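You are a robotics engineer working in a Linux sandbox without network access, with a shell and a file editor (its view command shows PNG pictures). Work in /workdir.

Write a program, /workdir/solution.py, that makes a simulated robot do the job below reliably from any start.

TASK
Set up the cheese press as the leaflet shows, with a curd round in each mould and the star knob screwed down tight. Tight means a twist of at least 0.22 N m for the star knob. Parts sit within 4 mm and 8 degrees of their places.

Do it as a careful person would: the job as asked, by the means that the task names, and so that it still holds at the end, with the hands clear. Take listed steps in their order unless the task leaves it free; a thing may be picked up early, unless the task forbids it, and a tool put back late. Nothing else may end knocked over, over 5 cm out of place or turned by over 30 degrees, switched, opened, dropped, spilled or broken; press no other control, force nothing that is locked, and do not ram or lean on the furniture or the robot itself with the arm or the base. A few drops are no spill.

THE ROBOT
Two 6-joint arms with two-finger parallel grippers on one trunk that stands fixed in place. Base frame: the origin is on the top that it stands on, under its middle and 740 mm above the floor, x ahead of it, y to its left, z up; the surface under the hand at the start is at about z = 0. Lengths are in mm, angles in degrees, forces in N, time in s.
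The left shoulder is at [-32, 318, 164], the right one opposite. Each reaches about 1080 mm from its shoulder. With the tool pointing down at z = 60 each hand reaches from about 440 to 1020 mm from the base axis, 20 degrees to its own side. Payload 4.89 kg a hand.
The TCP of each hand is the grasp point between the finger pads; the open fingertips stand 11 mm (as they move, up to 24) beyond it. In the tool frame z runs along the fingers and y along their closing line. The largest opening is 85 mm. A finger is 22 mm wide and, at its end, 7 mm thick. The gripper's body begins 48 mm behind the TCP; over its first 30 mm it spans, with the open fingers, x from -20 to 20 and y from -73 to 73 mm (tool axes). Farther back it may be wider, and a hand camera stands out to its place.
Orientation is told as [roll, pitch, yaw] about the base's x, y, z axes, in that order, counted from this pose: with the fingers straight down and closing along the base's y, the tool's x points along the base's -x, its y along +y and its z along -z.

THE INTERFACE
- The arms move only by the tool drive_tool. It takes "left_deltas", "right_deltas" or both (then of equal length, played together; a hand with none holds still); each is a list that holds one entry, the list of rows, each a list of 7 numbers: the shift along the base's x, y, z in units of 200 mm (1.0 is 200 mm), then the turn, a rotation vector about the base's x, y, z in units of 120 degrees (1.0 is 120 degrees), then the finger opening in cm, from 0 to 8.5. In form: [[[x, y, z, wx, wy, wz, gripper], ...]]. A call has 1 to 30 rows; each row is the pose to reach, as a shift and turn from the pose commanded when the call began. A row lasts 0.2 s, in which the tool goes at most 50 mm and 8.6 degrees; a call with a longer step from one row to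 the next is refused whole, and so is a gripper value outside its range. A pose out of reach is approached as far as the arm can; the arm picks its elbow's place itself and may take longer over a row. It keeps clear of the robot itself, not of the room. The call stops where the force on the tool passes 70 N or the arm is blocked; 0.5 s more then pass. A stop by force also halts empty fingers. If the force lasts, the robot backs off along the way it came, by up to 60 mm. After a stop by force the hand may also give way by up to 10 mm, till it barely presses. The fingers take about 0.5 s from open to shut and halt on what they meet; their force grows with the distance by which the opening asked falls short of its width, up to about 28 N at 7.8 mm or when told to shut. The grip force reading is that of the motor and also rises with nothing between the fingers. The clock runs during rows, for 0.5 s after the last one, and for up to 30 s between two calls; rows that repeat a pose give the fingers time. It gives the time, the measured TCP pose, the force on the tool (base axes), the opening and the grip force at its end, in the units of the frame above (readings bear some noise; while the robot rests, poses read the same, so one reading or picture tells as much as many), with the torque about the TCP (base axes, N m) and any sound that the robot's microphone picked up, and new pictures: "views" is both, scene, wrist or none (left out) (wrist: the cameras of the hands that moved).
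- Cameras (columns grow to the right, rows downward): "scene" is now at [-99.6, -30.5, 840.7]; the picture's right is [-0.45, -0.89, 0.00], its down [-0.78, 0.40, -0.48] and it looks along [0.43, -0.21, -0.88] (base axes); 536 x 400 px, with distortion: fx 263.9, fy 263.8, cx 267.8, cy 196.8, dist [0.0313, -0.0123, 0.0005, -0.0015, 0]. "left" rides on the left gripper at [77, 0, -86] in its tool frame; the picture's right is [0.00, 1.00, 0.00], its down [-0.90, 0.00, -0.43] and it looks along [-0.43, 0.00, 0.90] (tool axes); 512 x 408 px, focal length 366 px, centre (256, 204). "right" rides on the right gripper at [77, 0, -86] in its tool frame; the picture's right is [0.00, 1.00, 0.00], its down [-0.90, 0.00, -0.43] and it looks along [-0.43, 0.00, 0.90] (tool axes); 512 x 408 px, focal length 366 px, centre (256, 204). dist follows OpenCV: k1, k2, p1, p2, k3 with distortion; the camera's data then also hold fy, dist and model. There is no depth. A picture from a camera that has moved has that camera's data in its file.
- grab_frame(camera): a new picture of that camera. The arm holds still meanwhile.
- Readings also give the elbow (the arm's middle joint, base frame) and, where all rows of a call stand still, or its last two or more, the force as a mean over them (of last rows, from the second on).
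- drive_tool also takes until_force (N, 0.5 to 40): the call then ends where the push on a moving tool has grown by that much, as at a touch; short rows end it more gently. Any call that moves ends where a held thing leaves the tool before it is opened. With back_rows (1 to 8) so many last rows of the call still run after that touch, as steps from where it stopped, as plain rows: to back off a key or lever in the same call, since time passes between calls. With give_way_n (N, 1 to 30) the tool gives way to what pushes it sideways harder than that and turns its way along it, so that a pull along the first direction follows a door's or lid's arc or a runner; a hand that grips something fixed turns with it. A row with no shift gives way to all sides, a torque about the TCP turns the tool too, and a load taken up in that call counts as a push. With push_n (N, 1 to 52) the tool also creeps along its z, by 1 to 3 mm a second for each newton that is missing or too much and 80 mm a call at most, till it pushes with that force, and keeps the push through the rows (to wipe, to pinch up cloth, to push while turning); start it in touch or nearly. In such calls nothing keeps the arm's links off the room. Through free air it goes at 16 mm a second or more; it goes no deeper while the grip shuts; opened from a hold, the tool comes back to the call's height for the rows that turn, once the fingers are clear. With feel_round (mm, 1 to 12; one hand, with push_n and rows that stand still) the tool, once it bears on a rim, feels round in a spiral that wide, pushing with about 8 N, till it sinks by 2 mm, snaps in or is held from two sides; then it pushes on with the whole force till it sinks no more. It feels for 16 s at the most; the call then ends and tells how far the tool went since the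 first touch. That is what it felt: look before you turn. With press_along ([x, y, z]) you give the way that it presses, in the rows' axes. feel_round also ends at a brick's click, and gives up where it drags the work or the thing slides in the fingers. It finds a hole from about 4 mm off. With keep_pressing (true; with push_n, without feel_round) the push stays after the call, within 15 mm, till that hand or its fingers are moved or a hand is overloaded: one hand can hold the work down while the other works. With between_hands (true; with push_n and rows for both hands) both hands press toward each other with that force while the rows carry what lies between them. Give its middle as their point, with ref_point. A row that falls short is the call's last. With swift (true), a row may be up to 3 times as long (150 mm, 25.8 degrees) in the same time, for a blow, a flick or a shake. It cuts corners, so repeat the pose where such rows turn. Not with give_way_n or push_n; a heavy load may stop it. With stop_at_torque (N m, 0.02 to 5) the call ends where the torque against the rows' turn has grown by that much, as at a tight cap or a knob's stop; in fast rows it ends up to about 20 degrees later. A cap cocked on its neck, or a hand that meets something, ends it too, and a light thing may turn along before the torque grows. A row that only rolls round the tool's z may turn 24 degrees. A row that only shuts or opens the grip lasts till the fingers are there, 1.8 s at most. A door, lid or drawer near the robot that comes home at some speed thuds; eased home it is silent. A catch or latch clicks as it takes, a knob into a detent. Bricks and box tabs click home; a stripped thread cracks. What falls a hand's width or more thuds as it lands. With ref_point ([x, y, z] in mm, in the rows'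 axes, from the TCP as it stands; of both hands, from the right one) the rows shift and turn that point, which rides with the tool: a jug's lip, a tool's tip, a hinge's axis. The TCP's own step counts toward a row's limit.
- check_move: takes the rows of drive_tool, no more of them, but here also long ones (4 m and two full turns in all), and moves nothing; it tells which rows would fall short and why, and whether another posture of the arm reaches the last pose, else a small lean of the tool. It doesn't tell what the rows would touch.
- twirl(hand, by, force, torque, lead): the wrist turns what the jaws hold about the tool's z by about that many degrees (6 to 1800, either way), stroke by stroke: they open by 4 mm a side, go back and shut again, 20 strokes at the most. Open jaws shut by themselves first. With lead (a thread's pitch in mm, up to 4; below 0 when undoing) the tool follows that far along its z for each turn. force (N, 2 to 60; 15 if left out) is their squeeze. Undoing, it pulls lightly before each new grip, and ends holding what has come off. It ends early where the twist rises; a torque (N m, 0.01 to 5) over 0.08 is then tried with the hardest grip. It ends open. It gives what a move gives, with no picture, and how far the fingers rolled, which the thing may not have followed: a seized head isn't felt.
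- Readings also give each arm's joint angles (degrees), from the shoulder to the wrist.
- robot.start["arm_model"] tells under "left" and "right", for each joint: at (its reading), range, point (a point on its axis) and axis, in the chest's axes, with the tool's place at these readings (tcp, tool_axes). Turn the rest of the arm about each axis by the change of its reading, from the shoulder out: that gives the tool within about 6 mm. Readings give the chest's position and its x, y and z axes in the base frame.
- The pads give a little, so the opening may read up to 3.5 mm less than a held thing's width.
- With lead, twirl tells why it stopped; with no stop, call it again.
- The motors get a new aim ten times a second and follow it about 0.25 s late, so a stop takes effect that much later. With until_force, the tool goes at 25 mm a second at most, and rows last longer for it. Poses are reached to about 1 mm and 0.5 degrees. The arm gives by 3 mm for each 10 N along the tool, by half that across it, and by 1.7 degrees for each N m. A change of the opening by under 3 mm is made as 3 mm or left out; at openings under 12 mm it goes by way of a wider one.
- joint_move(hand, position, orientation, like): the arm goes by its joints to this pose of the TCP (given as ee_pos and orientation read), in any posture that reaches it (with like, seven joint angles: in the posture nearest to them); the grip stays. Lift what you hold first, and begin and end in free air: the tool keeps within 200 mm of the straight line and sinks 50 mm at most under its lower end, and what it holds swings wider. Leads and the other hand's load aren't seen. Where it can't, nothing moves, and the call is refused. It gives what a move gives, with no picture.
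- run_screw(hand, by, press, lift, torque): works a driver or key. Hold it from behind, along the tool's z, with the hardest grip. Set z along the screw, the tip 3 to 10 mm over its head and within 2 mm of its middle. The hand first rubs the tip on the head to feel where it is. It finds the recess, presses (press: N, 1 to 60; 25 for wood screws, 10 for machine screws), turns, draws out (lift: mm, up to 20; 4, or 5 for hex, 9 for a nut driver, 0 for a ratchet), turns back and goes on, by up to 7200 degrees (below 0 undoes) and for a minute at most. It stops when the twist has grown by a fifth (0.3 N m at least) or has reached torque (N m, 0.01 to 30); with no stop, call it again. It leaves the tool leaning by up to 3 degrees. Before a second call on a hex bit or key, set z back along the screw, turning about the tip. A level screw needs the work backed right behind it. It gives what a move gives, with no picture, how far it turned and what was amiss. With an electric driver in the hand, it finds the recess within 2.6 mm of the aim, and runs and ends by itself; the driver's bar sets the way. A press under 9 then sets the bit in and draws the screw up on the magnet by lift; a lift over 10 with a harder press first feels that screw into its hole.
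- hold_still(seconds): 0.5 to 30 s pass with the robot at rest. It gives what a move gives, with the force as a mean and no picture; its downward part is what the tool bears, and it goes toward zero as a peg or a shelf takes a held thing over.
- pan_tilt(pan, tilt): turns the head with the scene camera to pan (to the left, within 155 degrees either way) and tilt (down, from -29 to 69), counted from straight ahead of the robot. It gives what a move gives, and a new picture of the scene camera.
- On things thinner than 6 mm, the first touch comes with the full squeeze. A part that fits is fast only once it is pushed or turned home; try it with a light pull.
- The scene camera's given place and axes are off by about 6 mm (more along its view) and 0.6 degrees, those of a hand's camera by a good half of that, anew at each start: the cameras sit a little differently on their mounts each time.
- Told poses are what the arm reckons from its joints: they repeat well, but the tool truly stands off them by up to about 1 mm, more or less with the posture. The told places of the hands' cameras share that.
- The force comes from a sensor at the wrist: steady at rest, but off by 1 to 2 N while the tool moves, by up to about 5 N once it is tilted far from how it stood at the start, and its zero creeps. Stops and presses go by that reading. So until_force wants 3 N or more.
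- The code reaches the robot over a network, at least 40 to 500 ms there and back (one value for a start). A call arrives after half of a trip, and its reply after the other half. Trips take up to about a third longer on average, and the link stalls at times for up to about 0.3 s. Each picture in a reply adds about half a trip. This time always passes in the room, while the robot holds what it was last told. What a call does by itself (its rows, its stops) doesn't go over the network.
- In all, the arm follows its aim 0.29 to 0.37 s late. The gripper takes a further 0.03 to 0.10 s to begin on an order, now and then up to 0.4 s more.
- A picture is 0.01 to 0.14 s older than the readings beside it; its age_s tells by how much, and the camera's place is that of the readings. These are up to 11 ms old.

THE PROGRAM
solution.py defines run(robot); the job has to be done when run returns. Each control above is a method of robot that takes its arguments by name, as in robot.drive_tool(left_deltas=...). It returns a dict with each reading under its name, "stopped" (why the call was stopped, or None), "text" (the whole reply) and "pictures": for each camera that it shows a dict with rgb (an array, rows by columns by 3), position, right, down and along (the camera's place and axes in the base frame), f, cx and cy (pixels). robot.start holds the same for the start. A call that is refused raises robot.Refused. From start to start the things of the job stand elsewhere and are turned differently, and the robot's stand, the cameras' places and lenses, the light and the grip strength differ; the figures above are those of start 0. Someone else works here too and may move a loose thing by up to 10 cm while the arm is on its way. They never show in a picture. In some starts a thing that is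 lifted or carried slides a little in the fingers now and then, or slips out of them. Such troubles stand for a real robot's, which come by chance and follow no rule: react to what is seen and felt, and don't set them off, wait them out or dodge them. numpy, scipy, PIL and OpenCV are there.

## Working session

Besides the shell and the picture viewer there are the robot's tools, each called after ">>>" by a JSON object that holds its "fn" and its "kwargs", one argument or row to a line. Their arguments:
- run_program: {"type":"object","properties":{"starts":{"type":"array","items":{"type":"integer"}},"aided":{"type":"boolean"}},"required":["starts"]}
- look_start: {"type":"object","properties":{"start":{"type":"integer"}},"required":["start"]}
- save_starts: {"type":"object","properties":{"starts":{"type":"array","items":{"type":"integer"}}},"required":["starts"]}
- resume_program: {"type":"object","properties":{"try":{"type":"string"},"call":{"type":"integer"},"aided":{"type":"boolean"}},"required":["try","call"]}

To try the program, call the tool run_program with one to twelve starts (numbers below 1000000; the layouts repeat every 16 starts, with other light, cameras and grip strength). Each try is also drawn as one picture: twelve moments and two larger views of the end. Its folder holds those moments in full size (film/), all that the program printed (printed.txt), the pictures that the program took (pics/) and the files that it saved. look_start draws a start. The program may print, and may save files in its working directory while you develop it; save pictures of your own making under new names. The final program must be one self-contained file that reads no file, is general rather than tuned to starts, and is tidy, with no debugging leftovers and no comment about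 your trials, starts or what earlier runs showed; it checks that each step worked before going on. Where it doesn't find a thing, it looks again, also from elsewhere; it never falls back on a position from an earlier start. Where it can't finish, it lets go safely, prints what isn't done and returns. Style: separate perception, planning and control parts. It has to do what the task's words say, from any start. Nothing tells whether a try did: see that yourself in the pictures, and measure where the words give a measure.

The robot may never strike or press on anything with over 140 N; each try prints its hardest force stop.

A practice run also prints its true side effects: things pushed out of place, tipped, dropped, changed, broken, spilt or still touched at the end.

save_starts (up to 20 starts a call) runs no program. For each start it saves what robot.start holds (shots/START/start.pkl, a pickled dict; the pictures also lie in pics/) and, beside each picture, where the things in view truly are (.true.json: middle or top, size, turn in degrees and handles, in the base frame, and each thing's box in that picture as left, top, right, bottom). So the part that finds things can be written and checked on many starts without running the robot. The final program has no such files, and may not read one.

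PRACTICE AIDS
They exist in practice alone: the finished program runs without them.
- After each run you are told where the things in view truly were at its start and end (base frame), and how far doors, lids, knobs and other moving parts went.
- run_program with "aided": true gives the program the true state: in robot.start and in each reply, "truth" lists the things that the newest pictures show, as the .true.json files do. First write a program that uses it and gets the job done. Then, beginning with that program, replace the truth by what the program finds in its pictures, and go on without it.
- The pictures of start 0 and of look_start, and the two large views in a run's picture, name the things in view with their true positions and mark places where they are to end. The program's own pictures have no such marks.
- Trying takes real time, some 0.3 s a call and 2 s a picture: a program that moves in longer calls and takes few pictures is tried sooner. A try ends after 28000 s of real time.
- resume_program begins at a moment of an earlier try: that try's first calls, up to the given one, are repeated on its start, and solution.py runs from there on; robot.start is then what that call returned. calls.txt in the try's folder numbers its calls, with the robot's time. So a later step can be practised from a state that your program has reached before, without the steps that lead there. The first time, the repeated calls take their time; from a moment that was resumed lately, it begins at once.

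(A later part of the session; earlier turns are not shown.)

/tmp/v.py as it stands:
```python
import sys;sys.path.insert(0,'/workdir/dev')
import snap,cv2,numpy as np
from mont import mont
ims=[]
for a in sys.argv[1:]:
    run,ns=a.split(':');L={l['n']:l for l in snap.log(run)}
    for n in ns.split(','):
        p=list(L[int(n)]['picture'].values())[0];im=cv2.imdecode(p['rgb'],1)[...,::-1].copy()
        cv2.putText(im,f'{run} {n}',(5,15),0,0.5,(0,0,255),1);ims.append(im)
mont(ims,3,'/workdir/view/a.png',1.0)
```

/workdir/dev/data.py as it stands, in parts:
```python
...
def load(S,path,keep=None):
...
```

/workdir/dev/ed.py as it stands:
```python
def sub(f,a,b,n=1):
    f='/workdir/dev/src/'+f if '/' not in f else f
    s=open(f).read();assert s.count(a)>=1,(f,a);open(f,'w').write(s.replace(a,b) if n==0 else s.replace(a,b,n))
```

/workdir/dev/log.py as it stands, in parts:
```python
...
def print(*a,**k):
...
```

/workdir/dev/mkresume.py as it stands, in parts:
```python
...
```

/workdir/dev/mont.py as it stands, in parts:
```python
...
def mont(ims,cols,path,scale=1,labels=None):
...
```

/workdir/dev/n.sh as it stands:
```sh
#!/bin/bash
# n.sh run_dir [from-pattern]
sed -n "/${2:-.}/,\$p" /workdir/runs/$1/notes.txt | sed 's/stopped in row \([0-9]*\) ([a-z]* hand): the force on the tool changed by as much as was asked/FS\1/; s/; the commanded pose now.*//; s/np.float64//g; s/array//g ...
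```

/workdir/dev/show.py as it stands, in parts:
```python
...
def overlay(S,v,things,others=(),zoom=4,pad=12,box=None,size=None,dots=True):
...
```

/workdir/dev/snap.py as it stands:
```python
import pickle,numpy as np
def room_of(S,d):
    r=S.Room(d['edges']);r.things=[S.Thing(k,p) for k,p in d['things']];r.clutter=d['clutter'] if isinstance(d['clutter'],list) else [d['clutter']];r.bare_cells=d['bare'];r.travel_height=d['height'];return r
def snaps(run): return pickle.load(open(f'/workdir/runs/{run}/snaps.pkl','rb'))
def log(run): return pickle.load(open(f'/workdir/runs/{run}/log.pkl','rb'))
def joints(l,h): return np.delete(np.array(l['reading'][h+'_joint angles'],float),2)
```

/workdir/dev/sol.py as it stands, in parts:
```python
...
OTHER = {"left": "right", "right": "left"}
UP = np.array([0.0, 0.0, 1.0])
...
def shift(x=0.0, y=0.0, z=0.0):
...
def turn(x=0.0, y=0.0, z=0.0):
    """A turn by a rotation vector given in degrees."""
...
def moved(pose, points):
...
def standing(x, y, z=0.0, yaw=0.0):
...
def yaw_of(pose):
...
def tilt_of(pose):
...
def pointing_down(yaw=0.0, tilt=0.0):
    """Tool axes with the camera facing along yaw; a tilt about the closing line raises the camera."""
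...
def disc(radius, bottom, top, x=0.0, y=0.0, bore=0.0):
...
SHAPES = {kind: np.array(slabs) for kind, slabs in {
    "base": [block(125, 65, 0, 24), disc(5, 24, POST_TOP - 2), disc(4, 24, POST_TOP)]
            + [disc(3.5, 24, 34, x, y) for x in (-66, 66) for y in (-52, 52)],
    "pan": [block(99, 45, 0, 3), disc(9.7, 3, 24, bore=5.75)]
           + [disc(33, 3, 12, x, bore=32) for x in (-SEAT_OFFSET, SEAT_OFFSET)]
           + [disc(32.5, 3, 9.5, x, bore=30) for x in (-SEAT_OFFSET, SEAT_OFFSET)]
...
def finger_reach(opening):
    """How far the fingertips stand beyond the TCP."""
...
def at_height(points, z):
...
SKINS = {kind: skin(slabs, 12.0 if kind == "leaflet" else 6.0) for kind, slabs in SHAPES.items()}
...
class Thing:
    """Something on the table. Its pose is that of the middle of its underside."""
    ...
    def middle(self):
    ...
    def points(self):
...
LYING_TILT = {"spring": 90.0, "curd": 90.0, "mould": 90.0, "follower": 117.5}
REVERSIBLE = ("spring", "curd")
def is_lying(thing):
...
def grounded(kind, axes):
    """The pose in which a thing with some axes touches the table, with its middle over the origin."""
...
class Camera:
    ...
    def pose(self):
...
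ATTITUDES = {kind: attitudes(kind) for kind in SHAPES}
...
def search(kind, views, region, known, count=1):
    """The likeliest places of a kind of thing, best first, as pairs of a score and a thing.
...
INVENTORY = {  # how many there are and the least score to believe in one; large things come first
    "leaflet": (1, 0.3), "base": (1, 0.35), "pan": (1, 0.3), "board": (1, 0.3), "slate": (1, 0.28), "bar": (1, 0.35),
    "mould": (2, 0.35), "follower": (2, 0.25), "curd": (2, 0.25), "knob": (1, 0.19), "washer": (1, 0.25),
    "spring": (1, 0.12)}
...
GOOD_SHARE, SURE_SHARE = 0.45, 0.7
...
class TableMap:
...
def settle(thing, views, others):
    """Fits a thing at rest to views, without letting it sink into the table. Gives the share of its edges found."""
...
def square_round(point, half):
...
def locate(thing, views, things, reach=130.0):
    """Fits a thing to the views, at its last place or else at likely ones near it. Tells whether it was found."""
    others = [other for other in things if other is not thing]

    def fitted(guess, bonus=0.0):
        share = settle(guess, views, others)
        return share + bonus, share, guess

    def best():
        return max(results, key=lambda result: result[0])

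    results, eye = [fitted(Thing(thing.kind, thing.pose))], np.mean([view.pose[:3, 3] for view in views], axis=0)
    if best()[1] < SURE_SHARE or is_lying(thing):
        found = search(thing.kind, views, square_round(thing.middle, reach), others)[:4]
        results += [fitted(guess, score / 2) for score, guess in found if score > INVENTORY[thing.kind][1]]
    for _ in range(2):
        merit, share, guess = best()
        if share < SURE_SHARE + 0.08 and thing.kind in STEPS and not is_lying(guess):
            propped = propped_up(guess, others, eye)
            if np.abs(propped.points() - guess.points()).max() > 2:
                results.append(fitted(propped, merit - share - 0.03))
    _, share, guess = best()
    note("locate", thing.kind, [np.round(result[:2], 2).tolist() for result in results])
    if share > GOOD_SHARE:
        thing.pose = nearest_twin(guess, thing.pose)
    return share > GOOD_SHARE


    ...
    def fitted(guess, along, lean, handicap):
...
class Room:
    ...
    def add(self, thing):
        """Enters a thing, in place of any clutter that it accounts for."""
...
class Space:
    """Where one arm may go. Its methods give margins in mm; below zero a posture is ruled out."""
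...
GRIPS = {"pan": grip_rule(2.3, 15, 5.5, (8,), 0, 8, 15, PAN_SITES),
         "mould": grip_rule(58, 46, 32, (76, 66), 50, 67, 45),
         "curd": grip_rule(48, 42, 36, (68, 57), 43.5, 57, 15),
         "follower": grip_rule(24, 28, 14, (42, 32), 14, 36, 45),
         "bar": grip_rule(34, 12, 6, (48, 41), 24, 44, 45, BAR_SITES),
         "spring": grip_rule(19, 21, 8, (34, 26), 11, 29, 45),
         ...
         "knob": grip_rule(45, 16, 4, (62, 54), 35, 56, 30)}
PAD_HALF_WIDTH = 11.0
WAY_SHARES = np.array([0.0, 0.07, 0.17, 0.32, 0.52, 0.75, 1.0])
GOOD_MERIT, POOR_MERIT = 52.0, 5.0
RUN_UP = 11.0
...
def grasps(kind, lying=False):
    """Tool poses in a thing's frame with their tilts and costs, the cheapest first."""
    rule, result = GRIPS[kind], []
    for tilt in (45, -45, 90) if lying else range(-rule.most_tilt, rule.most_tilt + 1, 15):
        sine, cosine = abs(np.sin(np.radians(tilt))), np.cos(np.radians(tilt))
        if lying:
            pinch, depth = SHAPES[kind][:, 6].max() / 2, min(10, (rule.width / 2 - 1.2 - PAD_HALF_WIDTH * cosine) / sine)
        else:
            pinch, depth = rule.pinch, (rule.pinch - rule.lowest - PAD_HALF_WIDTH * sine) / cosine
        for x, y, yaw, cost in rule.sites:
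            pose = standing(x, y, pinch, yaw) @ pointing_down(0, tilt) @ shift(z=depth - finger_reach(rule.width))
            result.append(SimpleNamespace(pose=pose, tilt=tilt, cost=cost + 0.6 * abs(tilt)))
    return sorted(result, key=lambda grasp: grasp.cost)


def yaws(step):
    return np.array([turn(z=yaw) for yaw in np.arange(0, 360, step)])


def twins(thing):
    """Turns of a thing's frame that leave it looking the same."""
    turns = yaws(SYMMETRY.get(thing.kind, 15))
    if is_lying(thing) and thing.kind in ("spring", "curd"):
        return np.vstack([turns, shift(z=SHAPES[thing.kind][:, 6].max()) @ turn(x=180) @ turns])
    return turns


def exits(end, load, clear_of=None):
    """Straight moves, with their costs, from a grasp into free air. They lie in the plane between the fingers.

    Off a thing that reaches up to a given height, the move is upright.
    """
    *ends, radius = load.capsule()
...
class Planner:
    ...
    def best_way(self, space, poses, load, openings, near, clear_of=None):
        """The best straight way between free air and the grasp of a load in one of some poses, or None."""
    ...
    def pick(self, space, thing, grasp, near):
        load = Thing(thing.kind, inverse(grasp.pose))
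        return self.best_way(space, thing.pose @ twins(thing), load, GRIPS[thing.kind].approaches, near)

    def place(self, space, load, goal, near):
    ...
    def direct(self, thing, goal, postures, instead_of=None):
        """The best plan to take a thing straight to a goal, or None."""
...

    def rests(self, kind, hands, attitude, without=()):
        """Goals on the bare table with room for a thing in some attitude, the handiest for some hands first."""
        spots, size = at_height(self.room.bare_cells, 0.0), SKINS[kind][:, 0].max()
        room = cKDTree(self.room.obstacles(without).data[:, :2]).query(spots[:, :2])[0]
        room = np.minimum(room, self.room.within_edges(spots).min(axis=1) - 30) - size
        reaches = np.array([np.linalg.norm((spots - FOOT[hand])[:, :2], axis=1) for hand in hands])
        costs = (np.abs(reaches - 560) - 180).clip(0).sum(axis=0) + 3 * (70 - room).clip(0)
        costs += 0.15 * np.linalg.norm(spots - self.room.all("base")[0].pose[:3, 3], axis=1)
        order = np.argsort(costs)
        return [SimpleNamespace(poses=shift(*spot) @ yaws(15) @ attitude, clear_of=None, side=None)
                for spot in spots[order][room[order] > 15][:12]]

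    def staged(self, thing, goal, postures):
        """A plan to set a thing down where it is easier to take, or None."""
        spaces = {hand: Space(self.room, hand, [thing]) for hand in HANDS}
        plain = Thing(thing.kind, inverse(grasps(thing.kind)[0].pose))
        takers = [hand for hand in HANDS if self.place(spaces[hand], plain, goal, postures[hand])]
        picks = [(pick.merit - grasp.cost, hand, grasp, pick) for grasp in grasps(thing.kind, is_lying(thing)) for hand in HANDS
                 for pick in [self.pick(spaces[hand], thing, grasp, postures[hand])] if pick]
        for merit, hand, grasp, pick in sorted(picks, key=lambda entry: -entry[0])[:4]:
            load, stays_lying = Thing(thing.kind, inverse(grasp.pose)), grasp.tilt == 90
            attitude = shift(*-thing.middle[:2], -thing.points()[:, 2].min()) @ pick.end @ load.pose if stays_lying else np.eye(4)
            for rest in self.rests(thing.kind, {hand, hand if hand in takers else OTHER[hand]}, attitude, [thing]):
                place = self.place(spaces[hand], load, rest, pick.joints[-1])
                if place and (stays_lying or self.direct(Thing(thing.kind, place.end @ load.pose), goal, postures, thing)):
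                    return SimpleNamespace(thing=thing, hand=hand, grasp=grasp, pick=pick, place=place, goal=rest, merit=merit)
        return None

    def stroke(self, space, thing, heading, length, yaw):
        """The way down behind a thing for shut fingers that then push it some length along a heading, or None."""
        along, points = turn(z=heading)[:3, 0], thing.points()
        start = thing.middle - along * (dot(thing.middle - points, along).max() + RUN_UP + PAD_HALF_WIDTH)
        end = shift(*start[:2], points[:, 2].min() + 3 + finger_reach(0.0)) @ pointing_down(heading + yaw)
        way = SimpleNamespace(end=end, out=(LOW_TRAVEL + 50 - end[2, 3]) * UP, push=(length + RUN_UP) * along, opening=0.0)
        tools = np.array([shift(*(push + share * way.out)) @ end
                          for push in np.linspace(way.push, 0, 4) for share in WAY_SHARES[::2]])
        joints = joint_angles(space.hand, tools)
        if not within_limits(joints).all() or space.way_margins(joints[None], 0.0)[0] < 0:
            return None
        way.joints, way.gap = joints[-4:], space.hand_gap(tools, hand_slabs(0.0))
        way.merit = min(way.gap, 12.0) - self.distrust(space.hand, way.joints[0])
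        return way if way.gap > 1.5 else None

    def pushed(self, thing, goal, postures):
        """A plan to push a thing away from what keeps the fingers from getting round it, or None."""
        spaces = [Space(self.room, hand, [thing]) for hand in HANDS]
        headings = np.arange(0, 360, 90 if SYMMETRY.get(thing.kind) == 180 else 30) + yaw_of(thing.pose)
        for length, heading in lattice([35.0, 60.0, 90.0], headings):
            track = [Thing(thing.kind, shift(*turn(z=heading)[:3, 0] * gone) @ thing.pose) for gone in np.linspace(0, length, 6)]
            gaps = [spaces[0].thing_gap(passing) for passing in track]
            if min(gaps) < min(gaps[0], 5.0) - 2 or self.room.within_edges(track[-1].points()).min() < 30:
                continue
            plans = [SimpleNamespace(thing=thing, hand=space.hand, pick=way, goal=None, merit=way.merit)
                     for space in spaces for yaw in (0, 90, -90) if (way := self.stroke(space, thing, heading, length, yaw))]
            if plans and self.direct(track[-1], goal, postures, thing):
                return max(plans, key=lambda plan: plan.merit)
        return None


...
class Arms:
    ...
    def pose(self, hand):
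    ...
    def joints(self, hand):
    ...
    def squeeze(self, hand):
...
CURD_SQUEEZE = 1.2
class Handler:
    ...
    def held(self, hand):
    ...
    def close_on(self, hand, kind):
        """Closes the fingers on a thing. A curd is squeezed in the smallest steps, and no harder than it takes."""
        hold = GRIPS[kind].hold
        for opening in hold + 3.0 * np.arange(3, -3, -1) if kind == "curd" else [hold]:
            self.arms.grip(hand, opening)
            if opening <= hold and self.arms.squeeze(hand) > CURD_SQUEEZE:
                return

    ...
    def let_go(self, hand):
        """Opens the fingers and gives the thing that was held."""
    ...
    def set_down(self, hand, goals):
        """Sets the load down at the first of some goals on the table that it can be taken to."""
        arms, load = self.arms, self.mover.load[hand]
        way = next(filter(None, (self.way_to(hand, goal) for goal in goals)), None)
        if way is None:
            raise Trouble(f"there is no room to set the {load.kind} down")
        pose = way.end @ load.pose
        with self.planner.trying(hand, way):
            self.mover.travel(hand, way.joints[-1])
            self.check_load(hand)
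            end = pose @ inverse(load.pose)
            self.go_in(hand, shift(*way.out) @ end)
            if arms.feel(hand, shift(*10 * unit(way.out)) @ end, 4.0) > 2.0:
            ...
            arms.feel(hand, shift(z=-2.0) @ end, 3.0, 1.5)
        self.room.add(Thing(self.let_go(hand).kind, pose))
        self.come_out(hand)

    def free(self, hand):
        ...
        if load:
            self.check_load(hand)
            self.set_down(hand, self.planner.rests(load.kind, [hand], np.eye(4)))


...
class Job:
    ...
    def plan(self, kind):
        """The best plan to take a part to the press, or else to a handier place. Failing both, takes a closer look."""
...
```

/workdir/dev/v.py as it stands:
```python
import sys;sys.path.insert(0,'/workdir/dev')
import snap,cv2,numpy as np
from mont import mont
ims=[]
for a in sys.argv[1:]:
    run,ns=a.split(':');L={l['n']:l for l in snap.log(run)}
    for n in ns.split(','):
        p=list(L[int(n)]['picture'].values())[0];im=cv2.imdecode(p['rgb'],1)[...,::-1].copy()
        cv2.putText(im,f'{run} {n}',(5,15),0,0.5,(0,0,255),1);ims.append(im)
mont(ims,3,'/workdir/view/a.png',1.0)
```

```bash
cd /workdir/dev; export OMP_NUM_THREADS=1 OPENBLAS_NUM_THREADS=1; cat > t17.py <<'EOF'
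"""t17.py run kind x,y n,n ... : search + fit of every candidate"""
import sol as S,numpy as np,data,sys,show
from sol import *
from mont import mont
np.set_printoptions(precision=1,suppress=True,linewidth=200)
S.note=print
run,kind=sys.argv[1:3];ims=[];at=np.array([*map(float,sys.argv[3].split(',')),0])
for g in sys.argv[4:]:
    ns=list(map(int,g.split(',')));V=data.load(S,f'/workdir/runs/{run}/log.pkl',lambda l:l['n'] in ns)
    T=[Thing(k,p) for k,p in V[0].log['things']];v=V[0]
    O=[t for t in T if not(t.kind==kind and np.linalg.norm((t.middle-at)[:2])<40)]
    out=[]
    for sc,t in search(kind,V,square_round(at,100),O)[:3]:
        b=t.middle;y=round(np.degrees(np.arctan2(t.pose[1,2],t.pose[0,2])));ims.append(show.overlay(S,v,[t],O,size=250,pad=25));sh=settle(t,V,O)
        out.append(f'{sc:.2f} t{tilt_of(t.pose):.0f} y{y} {b[:2]} -> {sh:.2f} {t.middle[:2]} y{np.degrees(np.arctan2(t.pose[1,2],t.pose[0,2])):.0f}')
    print(g,' | '.join(out))
mont(ims,6,'../view/a.png',1.0)
EOF
python3 t17.py 032_start27 curd 306,-62 205 211 219 225 232 240 248 256 265 199,201,203 209 217
```

```text
205 0.36 t0 y0 [305. -60.] -> 0.45 [305.2 -61.2] y-133 | 0.25 t90 y0 [305. -63.] -> 0.79 [306.4 -61.5] y-3 | 0.10 t90 y0 [266. -60.] -> 0.33 [265.2 -61.5] y0
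211 0.34 t0 y0 [302. -63.] -> 0.33 [305.  -62.7] y-119 | 0.26 t90 y0 [305. -60.] -> 0.78 [306.4 -61.6] y-2 | 0.10 t90 y165 [266. -54.] -> 0.31 [264.2 -54.1] y165
219 0.32 t0 y0 [305. -57.] -> 0.31 [305.8 -57.4] y166 | 0.29 t90 y0 [305. -63.] -> 0.75 [306.4 -61.9] y-3
225 0.33 t0 y0 [305. -57.] -> 0.37 [306.9 -56.6] y15 | 0.28 t90 y0 [305. -63.] -> 0.74 [306.2 -61.7] y-3
232 0.34 t0 y0 [305. -60.] -> 0.30 [307.  -60.7] y82 | 0.27 t90 y0 [305. -63.] -> 0.75 [306.3 -61.8] y-3
240 0.38 t0 y0 [308. -63.] -> 0.38 [307.4 -62.3] y59 | 0.29 t90 y90 [311. -63.] -> 0.52 [312.3 -62.3] y89
248 0.28 t0 y0 [305. -63.] -> 0.34 [305.4 -65.3] y-138 | 0.28 t90 y0 [305. -60.] -> 0.72 [306.3 -61.5] y-3
256 0.30 t0 y0 [308. -66.] -> 0.39 [306.3 -67. ] y48 | 0.26 t90 y0 [305. -60.] -> 0.73 [306.3 -61.7] y-2
265 0.36 t0 y0 [305. -66.] -> 0.35 [305.5 -65. ] y80 | 0.31 t90 y0 [305. -63.] -> 0.75 [304.8 -63. ] y-2
199,201,203 0.35 t0 y0 [308. -60.] -> 0.44 [307.8 -60.9] y62 | 0.31 t90 y0 [305. -63.] -> 0.79 [306.5 -61.6] y-3
209 0.35 t0 y0 [308. -60.] -> 0.47 [307.5 -61.8] y-74 | 0.28 t90 y0 [305. -60.] -> 0.76 [306.9 -61.2] y-2 | 0.11 t90 y105 [341. -57.] -> 0.28 [337.7 -56.3] y109
217 0.36 t0 y0 [308. -63.] -> 0.48 [307.7 -62.2] y-73 | 0.28 t90 y90 [311. -63.] -> 0.57 [311.  -62.9] y90
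```

View /workdir/view/a.png

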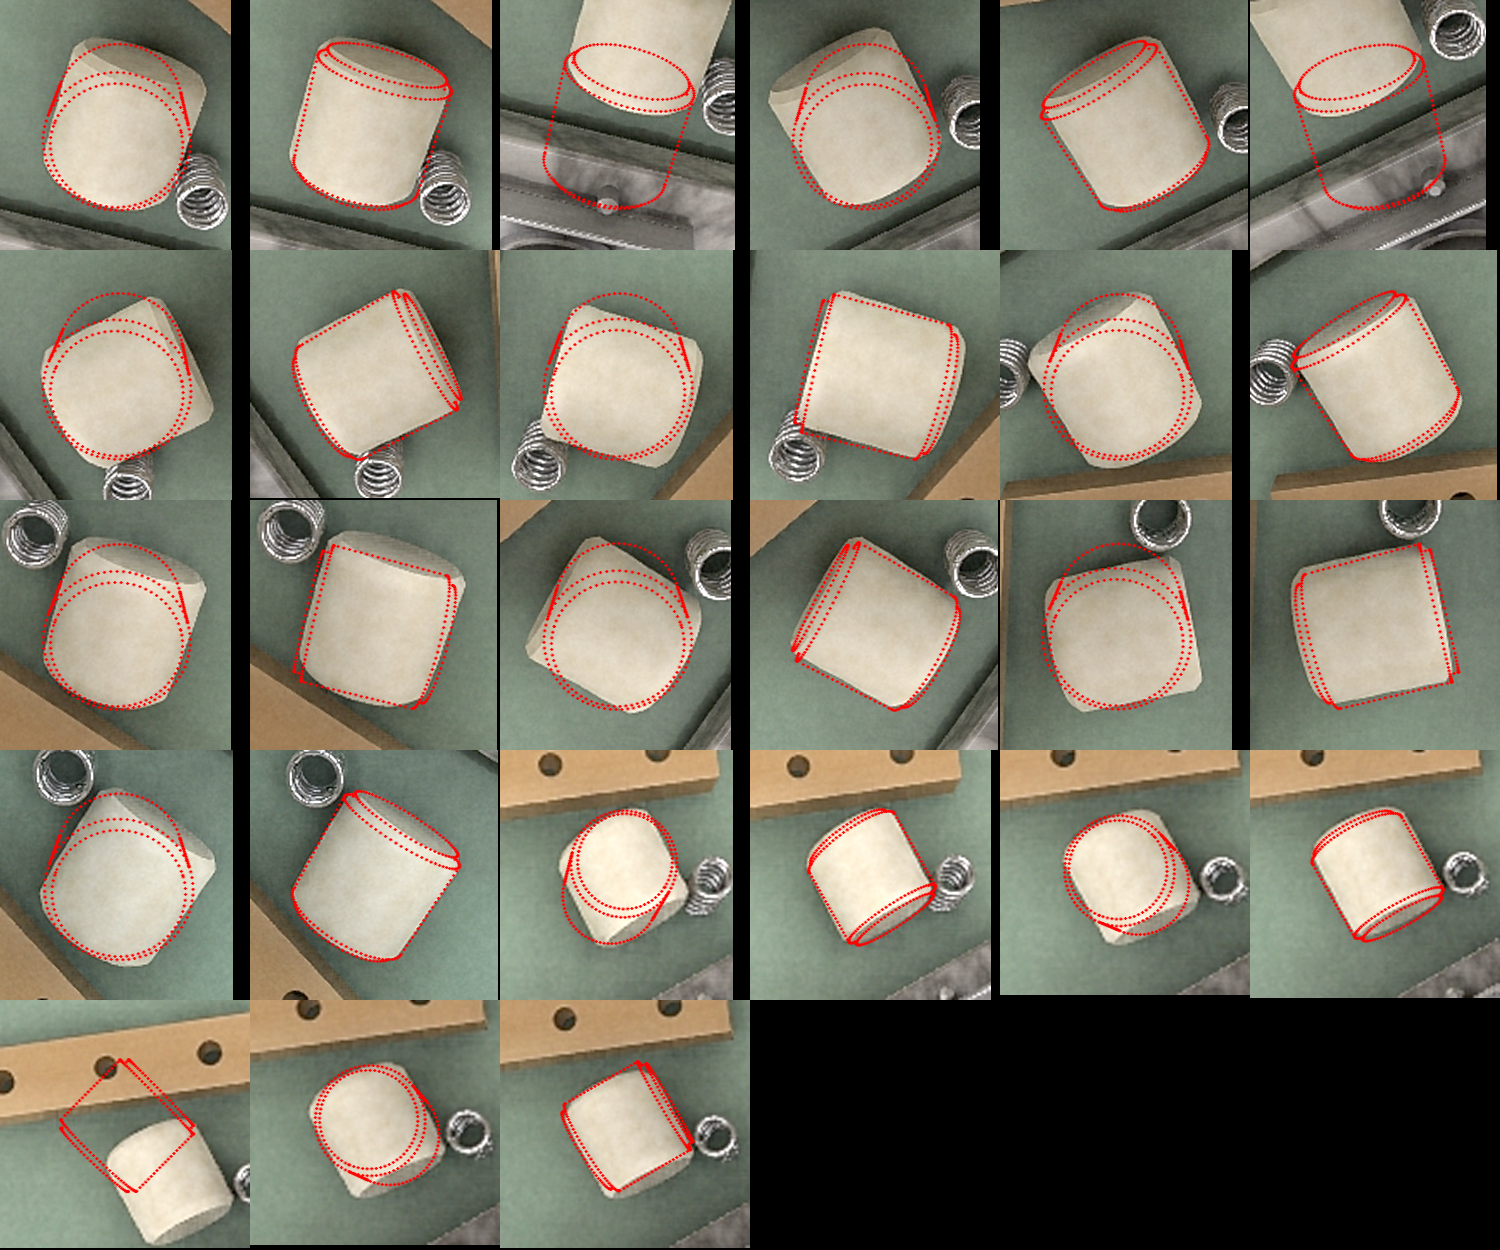

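```bash
cd /workdir/dev; export OMP_NUM_THREADS=1 OPENBLAS_NUM_THREADS=1; python3 - <<'EOF'
from ed import sub
sub('16_stock.py','''        found = search(thing.kind, views, square_round(thing.middle, reach), others)[:4]
        results += [fitted(guess, score / 2) for score, guess in found if score > INVENTORY[thing.kind][1]]
''','''        found = search(thing.kind, views, square_round(thing.middle, reach), others)[:4]
        results += [fitted(guess, score / 2) for score, guess in found if score > 0.8 * INVENTORY[thing.kind][1]]
    if best()[1] < SURE_SHARE and thing.kind in LYING_TILT and thing.kind != "spring":
        merit, share, guess = best()
        rest, (x, y, _), z = ATTITUDES[thing.kind][1].rest, guess.middle, guess.points()[:, 2].min()
        results += [fitted(Thing(thing.kind, standing(x, y, z) @ turned @ rest), merit - share - 0.05)
                    for turned in ATTITUDES[thing.kind][1].turns[::2]]
''')
sub('30_grasp.py','''    rule, result = GRIPS[kind], []
    for tilt in (45, -45, 90) if lying else range(-rule.most_tilt, rule.most_tilt + 1, 15):
        sine, cosine = abs(np.sin(np.radians(tilt))), np.cos(np.radians(tilt))
        if lying:
            pinch, depth = SHAPES[kind][:, 6].max() / 2, min(10, (rule.width / 2 - 1.2 - PAD_HALF_WIDTH * cosine) / sine)
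        else:
            pinch, depth = rule.pinch, (rule.pinch - rule.lowest - PAD_HALF_WIDTH * sine) / cosine
        for x, y, yaw, cost in rule.sites:
            pose = standing(x, y, pinch, yaw) @ pointing_down(0, tilt) @ shift(z=depth - finger_reach(rule.width))
            result.append(SimpleNamespace(pose=pose, tilt=tilt, cost=cost + 0.6 * abs(tilt)))
    return sorted(result, key=lambda grasp: grasp.cost)
''','''    rule, result = GRIPS[kind], []
    pinch, lowest, fallen = rule.pinch, rule.pinch - rule.lowest, 0.0
    tilts = range(-rule.most_tilt, rule.most_tilt + 1, 15)
    if lying:
        pinch, fallen = (pinch if kind == "follower" else SHAPES[kind][:, 6].max() / 2), LYING_TILT[kind]
        lowest = min(15.0, moved(ATTITUDES[kind][1].rest, pinch * UP)[2] - 1.2)
        tilts = [fallen - MOST_LEAN, MOST_LEAN - fallen] + [90.0] * (fallen == 90)
    for tilt in tilts:
        lean = np.radians(abs(abs(tilt) - fallen))
        depth = (lowest - PAD_HALF_WIDTH * np.sin(lean)) / np.cos(lean)
        for x, y, yaw, cost in rule.sites:
            pose = standing(x, y, pinch, yaw) @ pointing_down(0, tilt) @ shift(z=depth - finger_reach(rule.width))
            result.append(SimpleNamespace(pose=pose, tilt=tilt, cost=cost + 0.6 * abs(tilt)))
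    return sorted(result, key=lambda grasp: grasp.cost)


def attitude_on_table(load):
    """How a load is set down: upright, or as near to that as the hand can lean, or else lying as it is held."""
    level = pointing_down() @ load.pose
    lean = np.degrees(np.arctan2(level[0, 2], level[2, 2]))
    if abs(lean) < MOST_LEAN + 3:
        return np.eye(4)
    return grounded(load.kind, level if abs(lean) > 82 else turn(y=-np.sign(lean) * MOST_LEAN) @ level)


def come_to_rest(kind, pose):
    """A thing as it stands once it has been let go on the table."""
    thing = Thing(kind, pose)
    return thing if is_lying(thing) else Thing(kind, standing(*pose[:2, 3], 0.0, yaw_of(pose)))
''')
sub('30_grasp.py','PAD_HALF_WIDTH = 11.0\n','PAD_HALF_WIDTH = 11.0\nMOST_LEAN = 45.0\n')
sub('30_grasp.py','thing.kind in ("spring", "curd"):','thing.kind in REVERSIBLE:')
sub('30_grasp.py','''        load = Thing(thing.kind, inverse(grasp.pose))
        return self.best_way(space, thing.pose @ twins(thing), load, GRIPS[thing.kind].approaches, near)
''','''        """The best way to a grasp on a thing. A follower that lies has to be passed at the width of its disc."""
        openings = (66, 58) if thing.kind == "follower" and is_lying(thing) else GRIPS[thing.kind].approaches
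        return self.best_way(space, thing.pose @ twins(thing), Thing(thing.kind, inverse(grasp.pose)), openings, near)

    def picks(self, thing, postures, instead_of=None):
        """All ways to take a thing up, the best first."""
        plans = [SimpleNamespace(thing=thing, hand=hand, grasp=grasp, pick=pick, merit=pick.merit - grasp.cost)
                 for hand in HANDS for space in [Space(self.room, hand, [instead_of or thing])]
                 for grasp in grasps(thing.kind, is_lying(thing)) if (pick := self.pick(space, thing, grasp, postures[hand]))]
        return sorted(plans, key=lambda plan: -plan.merit)
''')
sub('30_grasp.py','''    def rests(self, kind, hands, attitude, without=()):
        """Goals on the bare table with room for a thing in some attitude, the handiest for some hands first."""
        spots, size = at_height(self.room.bare_cells, 0.0), SKINS[kind][:, 0].max()
''','''    def rests(self, load, hands, without=()):
        """Goals on the bare table with room for a load, the handiest for some hands first."""
        spots, size = at_height(self.room.bare_cells, 0.0), SKINS[load.kind][:, 0].max()
''')
sub('30_grasp.py','@ yaws(15) @ attitude, clear_of','@ yaws(15) @ attitude_on_table(load), clear_of')
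s=open('src/30_grasp.py').read()
a=s.index('        picks = [(pick.merit - grasp.cost, hand');b=s.index('    def stroke(')
s=s[:a]+'''        for plan in self.picks(thing, postures)[:4]:
            hand, load = plan.hand, Thing(thing.kind, inverse(plan.grasp.pose))
            for plan.goal in self.rests(load, {hand, hand if hand in takers else OTHER[hand]}, [thing]):
                plan.place = self.place(spaces[hand], load, plan.goal, plan.pick.joints[-1])
                if plan.place and self.is_handy(come_to_rest(thing.kind, plan.place.end @ load.pose), goal, postures, thing):
                    return plan
        return None

    def is_handy(self, thing, goal, postures, instead_of):
        """Whether a thing could be taken straight to a goal or, if it lies, be set upright."""
        if is_lying(thing):
            return any(plan.grasp.tilt != 90 for plan in self.picks(thing, postures, instead_of))
        return self.direct(thing, goal, postures, instead_of) is not None

'''+s[b:]
s=s.replace('if plans and self.direct(track[-1], goal, postures, thing):','if plans and self.is_handy(track[-1], goal, postures, thing):')
open('src/30_grasp.py','w').write(s)
sub('55_handle.py','self.room.add(Thing(self.let_go(hand).kind, pose))','self.room.add(come_to_rest(self.let_go(hand).kind, pose))')
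sub('55_handle.py','self.planner.rests(load.kind, [hand], np.eye(4))','self.planner.rests(load, [hand])')
sub('55_handle.py','''            if opening <= hold and self.arms.squeeze(hand) > CURD_SQUEEZE:''','''            if self.arms.squeeze(hand) > CURD_SQUEEZE * (1 if opening <= hold else 2):''')
EOF
python3 build.py -o sol.py; time python3 t16.py 032_start27 curd 205 211 240 217 2>&1 | tail -20
python3 - <<'EOF'
import sol as S,numpy as np
from sol import *
np.set_printoptions(precision=1,suppress=True,linewidth=200)
for k in LYING_TILT:
    for g in grasps(k,True):
        load=Thing(k,inverse(g.pose));A=attitude_on_table(load)
        tip=moved(g.pose,finger_reach(GRIPS[k].width)*UP)
        print(k,g.tilt,'tip',tip,'set-down tilt',round(tilt_of(A)),'hand',round(180-tilt_of(A@g.pose)),A[:3,3])
EOF
```

```text
locate curd [[0.44, 0.44], [0.63, 0.45], [0.92, 0.79]]
205 True [306. -62.  23.] -> [306.4 -61.5  24. ] 90.0 178 low -0.0
locate curd [[0.35, 0.35], [0.52, 0.34], [0.52, 0.39], [0.86, 0.78], [0.36, 0.28], [0.34, 0.26], [0.45, 0.37], [0.46, 0.38], [0.4, 0.32]]
211 True [305. -62.  23.] -> [306.5 -61.6  24.3] 90.0 178 low 0.3
locate curd [[0.39, 0.39], [0.57, 0.38], [0.9, 0.75]]
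240 True [306.2 -62.3  23.1] -> [306.3 -61.7  24. ] 90.0 -2 low 0.0
locate curd [[0.64, 0.64], [0.66, 0.48], [0.92, 0.78]]
217 True [183.4 -52.6  54.9] -> [306.8 -61.5  24. ] 90.0 -2 low -0.0
spring 45.0 tip [-0.7  0.  13.8] set-down tilt 0 hand 45 [0. 0. 0.]
spring -45.0 tip [ 0.7  0.  13.8] set-down tilt 0 hand 45 [0. 0. 0.]
spring 90.0 tip [-8.5  0.  14.5] set-down tilt 90 hand 0 [14.5  0.   9.7]
curd 45.0 tip [-7.2  0.  15.8] set-down tilt 0 hand 45 [0. 0. 0.]
curd -45.0 tip [ 7.2  0.  15.8] set-down tilt 0 hand 45 [0. 0. 0.]
curd 90.0 tip [-15.   0.  23.] set-down tilt 90 hand 0 [23.  0. 24.]
mould 45.0 tip [-7.2  0.  20.8] set-down tilt 0 hand 45 [0. 0. 0.]
mould -45.0 tip [ 7.2  0.  20.8] set-down tilt 0 hand 45 [0. 0. 0.]
mould 90.0 tip [-15.   0.  28.] set-down tilt 90 hand 0 [28.  0. 29.]
follower 72.5 tip [-7.   0.  25.8] set-down tilt 28 hand 45 [12.   0.  10.7]
follower -72.5 tip [ 7.   0.  25.8] set-down tilt 28 hand 45 [-12.    0.   10.7]
real	0m1.293s
user	0m1.208s
sys	0m0.084s
```

```bash
cd /workdir/dev; export OMP_NUM_THREADS=1 OPENBLAS_NUM_THREADS=1; python3 - <<'EOF'
from ed import sub
sub('30_grasp.py','''            for plan.goal in self.rests(load, {hand, hand if hand in takers else OTHER[hand]}, [thing]):
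                plan.place = self.place(spaces[hand], load, plan.goal, plan.pick.joints[-1])
                if plan.place and self.is_handy(come_to_rest(thing.kind, plan.place.end @ load.pose), goal, postures, thing):
                    return plan
''','''            for rest in self.rests(load, {hand, hand if hand in takers else OTHER[hand]}, [thing]):
                place = self.place(spaces[hand], load, rest, plan.pick.joints[-1])
                if place and self.is_handy(come_to_rest(thing.kind, place.end @ load.pose), goal, postures, thing):
                    return SimpleNamespace(**vars(plan), place=place, goal=rest)
''')
EOF
grep -n " 45[0-9]\.[0-9]\| 4[67][0-9]\.[0-9]" ../runs/032_start27/calls.txt | cut -c1-120| head -20; python3 mkresume.py 032_start27 173
```

```text
215:215 450.0 s grab_frame
216:216 455.8 s drive_tool
217:217 455.9 s grab_frame
218:218 457.6 s drive_tool
219:219 457.7 s grab_frame
220:220 461.6 s drive_tool
221:221 461.7 s grab_frame
222:222 467.2 s drive_tool
223:223 468.6 s drive_tool
224:224 468.7 s grab_frame
225:225 473.2 s drive_tool
226:226 473.3 s grab_frame
227:227 476.6 s drive_tool
228:228 476.7 s grab_frame
229:229 478.8 s drive_tool
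230:230 478.9 s grab_frame
```

>>> {"fn": "resume_program", "kwargs": {
  "try": "032_start27",
  "call": 230
}}

```text
start 27: the program ran to its end; ended at 886 s after 183 calls; force stops 0; side effects: none; picture: runs/034_start27/film.png
truly, at the start (base frame, mm): drip pan middle [60.0, 251.0, 12.0], turned 169.0 degrees; cheese mould middle [276.0, 191.0, 28.0], turned -52.0 degrees; wooden follower middle [292.0, -432.0, 26.0], turned 59.0 degrees; cheese mould middle [422.0, 233.0, 28.0], turned 58.0 degrees; curd round middle [-31.0, -301.0, 23.0], turned -179.0 degrees; wooden follower middle [229.0, -255.0, 26.0], turned -90.0 degrees; press bar middle [372.0, -62.0, 8.0], turned 68.0 degrees; press spring middle [284.0, -97.0, 15.0], turned 84.0 degrees; thrust washer middle [221.0, -167.0, 5.0], turned 95.0 degrees; star knob middle [7.0, -105.0, 11.0], turned 59.0 degrees; leaflet middle [680.0, -50.0, 133.0], turned -73.0 degrees; drying board middle [304.0, -270.0, 14.0], turned -90.0 degrees; mortar middle [719.0, -595.0, 45.0], turned -20.0 degrees; cheese slate middle [144.0, -237.0, 3.0], turned -90.0 degrees
truly, at the end (base frame, mm): drip pan middle [184.0, -1.0, 37.0], turned 90.0 degrees; cheese mould middle [184.0, 51.0, 57.0], turned 24.0 degrees; curd round middle [361.0, 3.0, 31.0], turned -144.0 degrees; cheese mould middle [183.0, -54.0, 57.0], turned -106.0 degrees; curd round middle [182.0, -53.0, 56.0], turned -149.0 degrees; wooden follower middle [229.0, -255.0, 26.0], turned -90.0 degrees; press bar middle [373.0, -62.0, 8.0], turned 68.0 degrees; press spring middle [284.0, -97.0, 15.0], turned 84.0 degrees; thrust washer middle [221.0, -167.0, 5.0], turned 95.0 degrees; star knob middle [7.0, -105.0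, 11.0], turned 59.0 degrees; press base middle [184.0, 0.0, 91.0], turned -90.0 degrees; drying board middle [304.0, -270.0, 14.0], turned -90.0 degrees; cheese slate middle [144.0, -237.0, 3.0], turned -90.0 degrees; leaflet middle [680.0, -50.0, 133.0], turned -73.0 degrees
Setback: the curd is not where it was seen.
Setback: no hand can take the curd as it was seen.
Setback: the curd is not where it was seen.
Setback: the curd is not where it was seen.
Setback: no hand can take the curd as it was seen.
Setback: the curd is not where it was seen.
Setback: the curd is not where it was seen.
Setback: the curd is not where it was seen.
Setback: the curd is not where it was seen.
Setback: the curd is not where it was seen.
Setback: the curd is not where it was seen.
Setback: the curd is not where it was seen.
Setback: the curd is not where it was seen.
Setback: the curd is not where it was seen.
Stopped: the curd could not be fitted. Not done: curd, follower, follower, bar, spring, washer, knob.
```

```bash
cd /workdir/dev; ./n.sh 034_start27 . 190 | sed -n 1,70p
```

```text
None STEP curd
None plan curd left 0 1 30 53
None rest right [32. -5. 40. 35. 90. 4.9] -31
176@484 locate curd [[0.08, 0.08], [0.52, 0.42], [0.47, 0.42], [0.16, 0.11], [0.2, 0.14], [0.26, 0.21], [0.15, 0.1], [0.22, 0.16]]
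176@484 PRINT Setback: the curd is not where it was seen.
180@491 find 150.0 left 2 ['curd']
180@491 rest left [0. -5. 40. 35. 90. -120.] -94
200@538 find 400.0 left 11 ['curd']
206@556 find 400.0 right 14 ['curd']
206@556 rest right [-160. -24. 90. 66. 90. -119.5] -92
263@694 locate curd [[0.39, 0.39], [0.53, 0.39], [0.59, 0.49], [0.47, 0.42], [0.48, 0.43], [0.38, 0.33], [0.5, 0.44], [0.53, 0.47], [0.36, 0.3]]
263@694 find inf left 39 []
271@724 locate curd [[0.35, 0.35], [0.41, 0.24], [0.43, 0.32], [0.33, 0.26], [0.33, 0.27], [0.27, 0.21], [0.37, 0.31], [0.35, 0.29], [0.28, 0.21]]
271@724 PRINT Setback: no hand can take the curd as it was seen.
275@729 locate curd [[0.54, 0.54], [0.76, 0.54], [0.68, 0.54], [0.53, 0.36], [0.56, 0.39], [0.46, 0.29], [0.55, 0.38], [0.64, 0.46], [0.46, 0.29]]
275@729 find 150.0 left 2 []
275@729 plan curd left 0 1 12 66
277@733 locate curd [[0.24, 0.24], [0.41, 0.24], [0.32, 0.21], [0.25, 0.13], [0.4, 0.27], [0.25, 0.13], [0.28, 0.15], [0.41, 0.28], [0.31, 0.19]]
277@733 PRINT Setback: the curd is not where it was seen.
283@740 locate curd [[0.51, 0.51], [0.73, 0.5], [0.63, 0.5], [0.52, 0.35], [0.53, 0.35], [0.45, 0.27], [0.57, 0.4], [0.61, 0.43], [0.45, 0.28]]
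283@740 find 150.0 left 3 []
283@740 plan curd left 0 1 13 63
285@747 locate curd [[0.25, 0.25], [0.18, 0.23], [0.19, 0.24], [0.15, 0.2], [0.19, 0.24], [0.22, 0.27], [0.14, 0.19]]
285@747 PRINT Setback: the curd is not where it was seen.
289@753 locate curd [[0.44, 0.44], [0.66, 0.45], [0.68, 0.56], [0.43, 0.36], [0.49, 0.42], [0.37, 0.3], [0.58, 0.51], [0.6, 0.52], [0.42, 0.34]]
289@753 find 150.0 left 2 []
296@771 locate curd [[0.36, 0.36], [0.38, 0.22], [0.4, 0.29], [0.3, 0.24], [0.33, 0.27], [0.26, 0.2], [0.35, 0.28], [0.31, 0.25], [0.29, 0.23]]
296@771 PRINT Setback: no hand can take the curd as it was seen.
300@776 locate curd [[0.49, 0.49], [0.71, 0.49], [0.64, 0.51], [0.53, 0.36], [0.55, 0.38], [0.46, 0.29], [0.6, 0.43], [0.59, 0.42], [0.43, 0.26]]
300@776 find 150.0 left 2 []
300@776 plan curd left 0 1 12 64
302@780 locate curd [[0.27, 0.27], [0.46, 0.27], [0.53, 0.42], [0.29, 0.23], [0.43, 0.36], [0.26, 0.2], [0.39, 0.33], [0.47, 0.41], [0.27, 0.21]]
302@780 PRINT Setback: the curd is not where it was seen.
306@786 locate curd [[0.49, 0.49], [0.71, 0.49], [0.64, 0.51], [0.53, 0.36], [0.55, 0.38], [0.45, 0.29], [0.54, 0.38], [0.57, 0.4], [0.48, 0.31]]
306@786 find 150.0 left 2 []
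306@786 plan curd left 0 1 11 61
308@792 locate curd [[0.24, 0.24], [0.24, 0.29], [0.19, 0.24], [0.16, 0.21], [0.32, 0.37], [0.15, 0.2], [0.16, 0.21]]
308@792 PRINT Setback: the curd is not where it was seen.
312@800 locate curd [[0.47, 0.47], [0.7, 0.47], [0.68, 0.54], [0.52, 0.34], [0.54, 0.37], [0.48, 0.3], [0.6, 0.42], [0.57, 0.39], [0.47, 0.3]]
312@800 find 150.0 left 2 []
312@800 plan curd left 0 1 6 60
314@805 locate curd [[0.29, 0.29], [0.4, 0.29], [0.24, 0.18], [0.27, 0.21], [0.29, 0.22], [0.32, 0.26], [0.29, 0.23], [0.27, 0.2], [0.48, 0.4], [0.5, 0.44]]
314@805 PRINT Setback: the curd is not where it was seen.
318@811 locate curd [[0.49, 0.49], [0.71, 0.49], [0.65, 0.51], [0.54, 0.37], [0.55, 0.38], [0.48, 0.31], [0.56, 0.39], [0.58, 0.41], [0.49, 0.32]]
318@811 find 150.0 left 2 []
318@811 plan curd left 0 1 6 58
321@821 locate curd [[0.33, 0.33], [0.46, 0.34], [0.54, 0.43], [0.36, 0.31], [0.49, 0.43], [0.28, 0.23], [0.37, 0.32], [0.4, 0.34], [0.29, 0.24]]
321@821 PRINT Setback: the curd is not where it was seen.
327@830 locate curd [[0.51, 0.51], [0.73, 0.52], [0.62, 0.48], [0.53, 0.36], [0.56, 0.39], [0.46, 0.29], [0.59, 0.42], [0.65, 0.48], [0.45, 0.28]]
327@830 find 150.0 left 3 []
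327@830 plan curd left 0 1 12 52
329@835 locate curd [[0.28, 0.28], [0.22, 0.27], [0.19, 0.24], [0.15, 0.2], [0.18, 0.23], [0.14, 0.19], [0.13, 0.18]]
329@835 PRINT Setback: the curd is not where it was seen.
333@841 locate curd [[0.47, 0.47], [0.67, 0.46], [0.44, 0.28], [0.54, 0.38], [0.42, 0.26], [0.51, 0.35], [0.57, 0.41], [0.48, 0.32], [0.8, 0.62], [0.78, 0.63]]
333@841 find 150.0 left 2 []
333@841 plan curd left 0 1 6 58
335@845 locate curd [[0.28, 0.28], [0.48, 0.34], [0.47, 0.34], [0.36, 0.27], [0.43, 0.34], [0.3, 0.21], [0.34, 0.25], [0.45, 0.37], [0.32, 0.23], [0.42, 0.31], [0.42, 0.31]]
335@845 PRINT Setback: the curd is not where it was seen.
339@852 locate curd [[0.52, 0.52], [0.75, 0.52], [0.67, 0.53], [0.53, 0.35], [0.56, 0.39], [0.44, 0.27], [0.57, 0.39], [0.61, 0.44], [0.46, 0.29]]
339@852 find 150.0 left 2 []
339@852 plan curd left 0 1 11 53
341@856 locate curd [[0.23, 0.23], [0.44, 0.25], [0.27, 0.13], [0.42, 0.28], [0.29, 0.16], [0.3, 0.16], [0.43, 0.3], [0.27, 0.14]]
341@856 PRINT Setback: the curd is not where it was seen.
347@864 locate curd [[0.52, 0.52], [0.73, 0.51], [0.61, 0.47], [0.54, 0.37], [0.56, 0.39], [0.45, 0.29], [0.56, 0.4], [0.63, 0.47], [0.45, 0.29]]
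347@864 find 150.0 left 3 []
347@864 plan curd left 0 1 12 51
349@872 locate curd [[0.26, 0.26], [0.24, 0.29], [0.2, 0.25], [0.18, 0.23], [0.27, 0.32], [0.21, 0.26], [0.1, 0.15]]
349@872 PRINT Setback: the curd is not where it was seen.
353@880 locate curd [[0.48, 0.48], [0.7, 0.48], [0.66, 0.52], [0.52, 0.35], [0.53, 0.37], [0.47, 0.3], [0.56, 0.39], [0.58, 0.41], [0.44, 0.28]]
353@880 find 150.0 left 2 []
```

```bash
cd /workdir/dev; python3 v.py 034_start27:271,275,277,285,302,335
```

```text
(no output)
```

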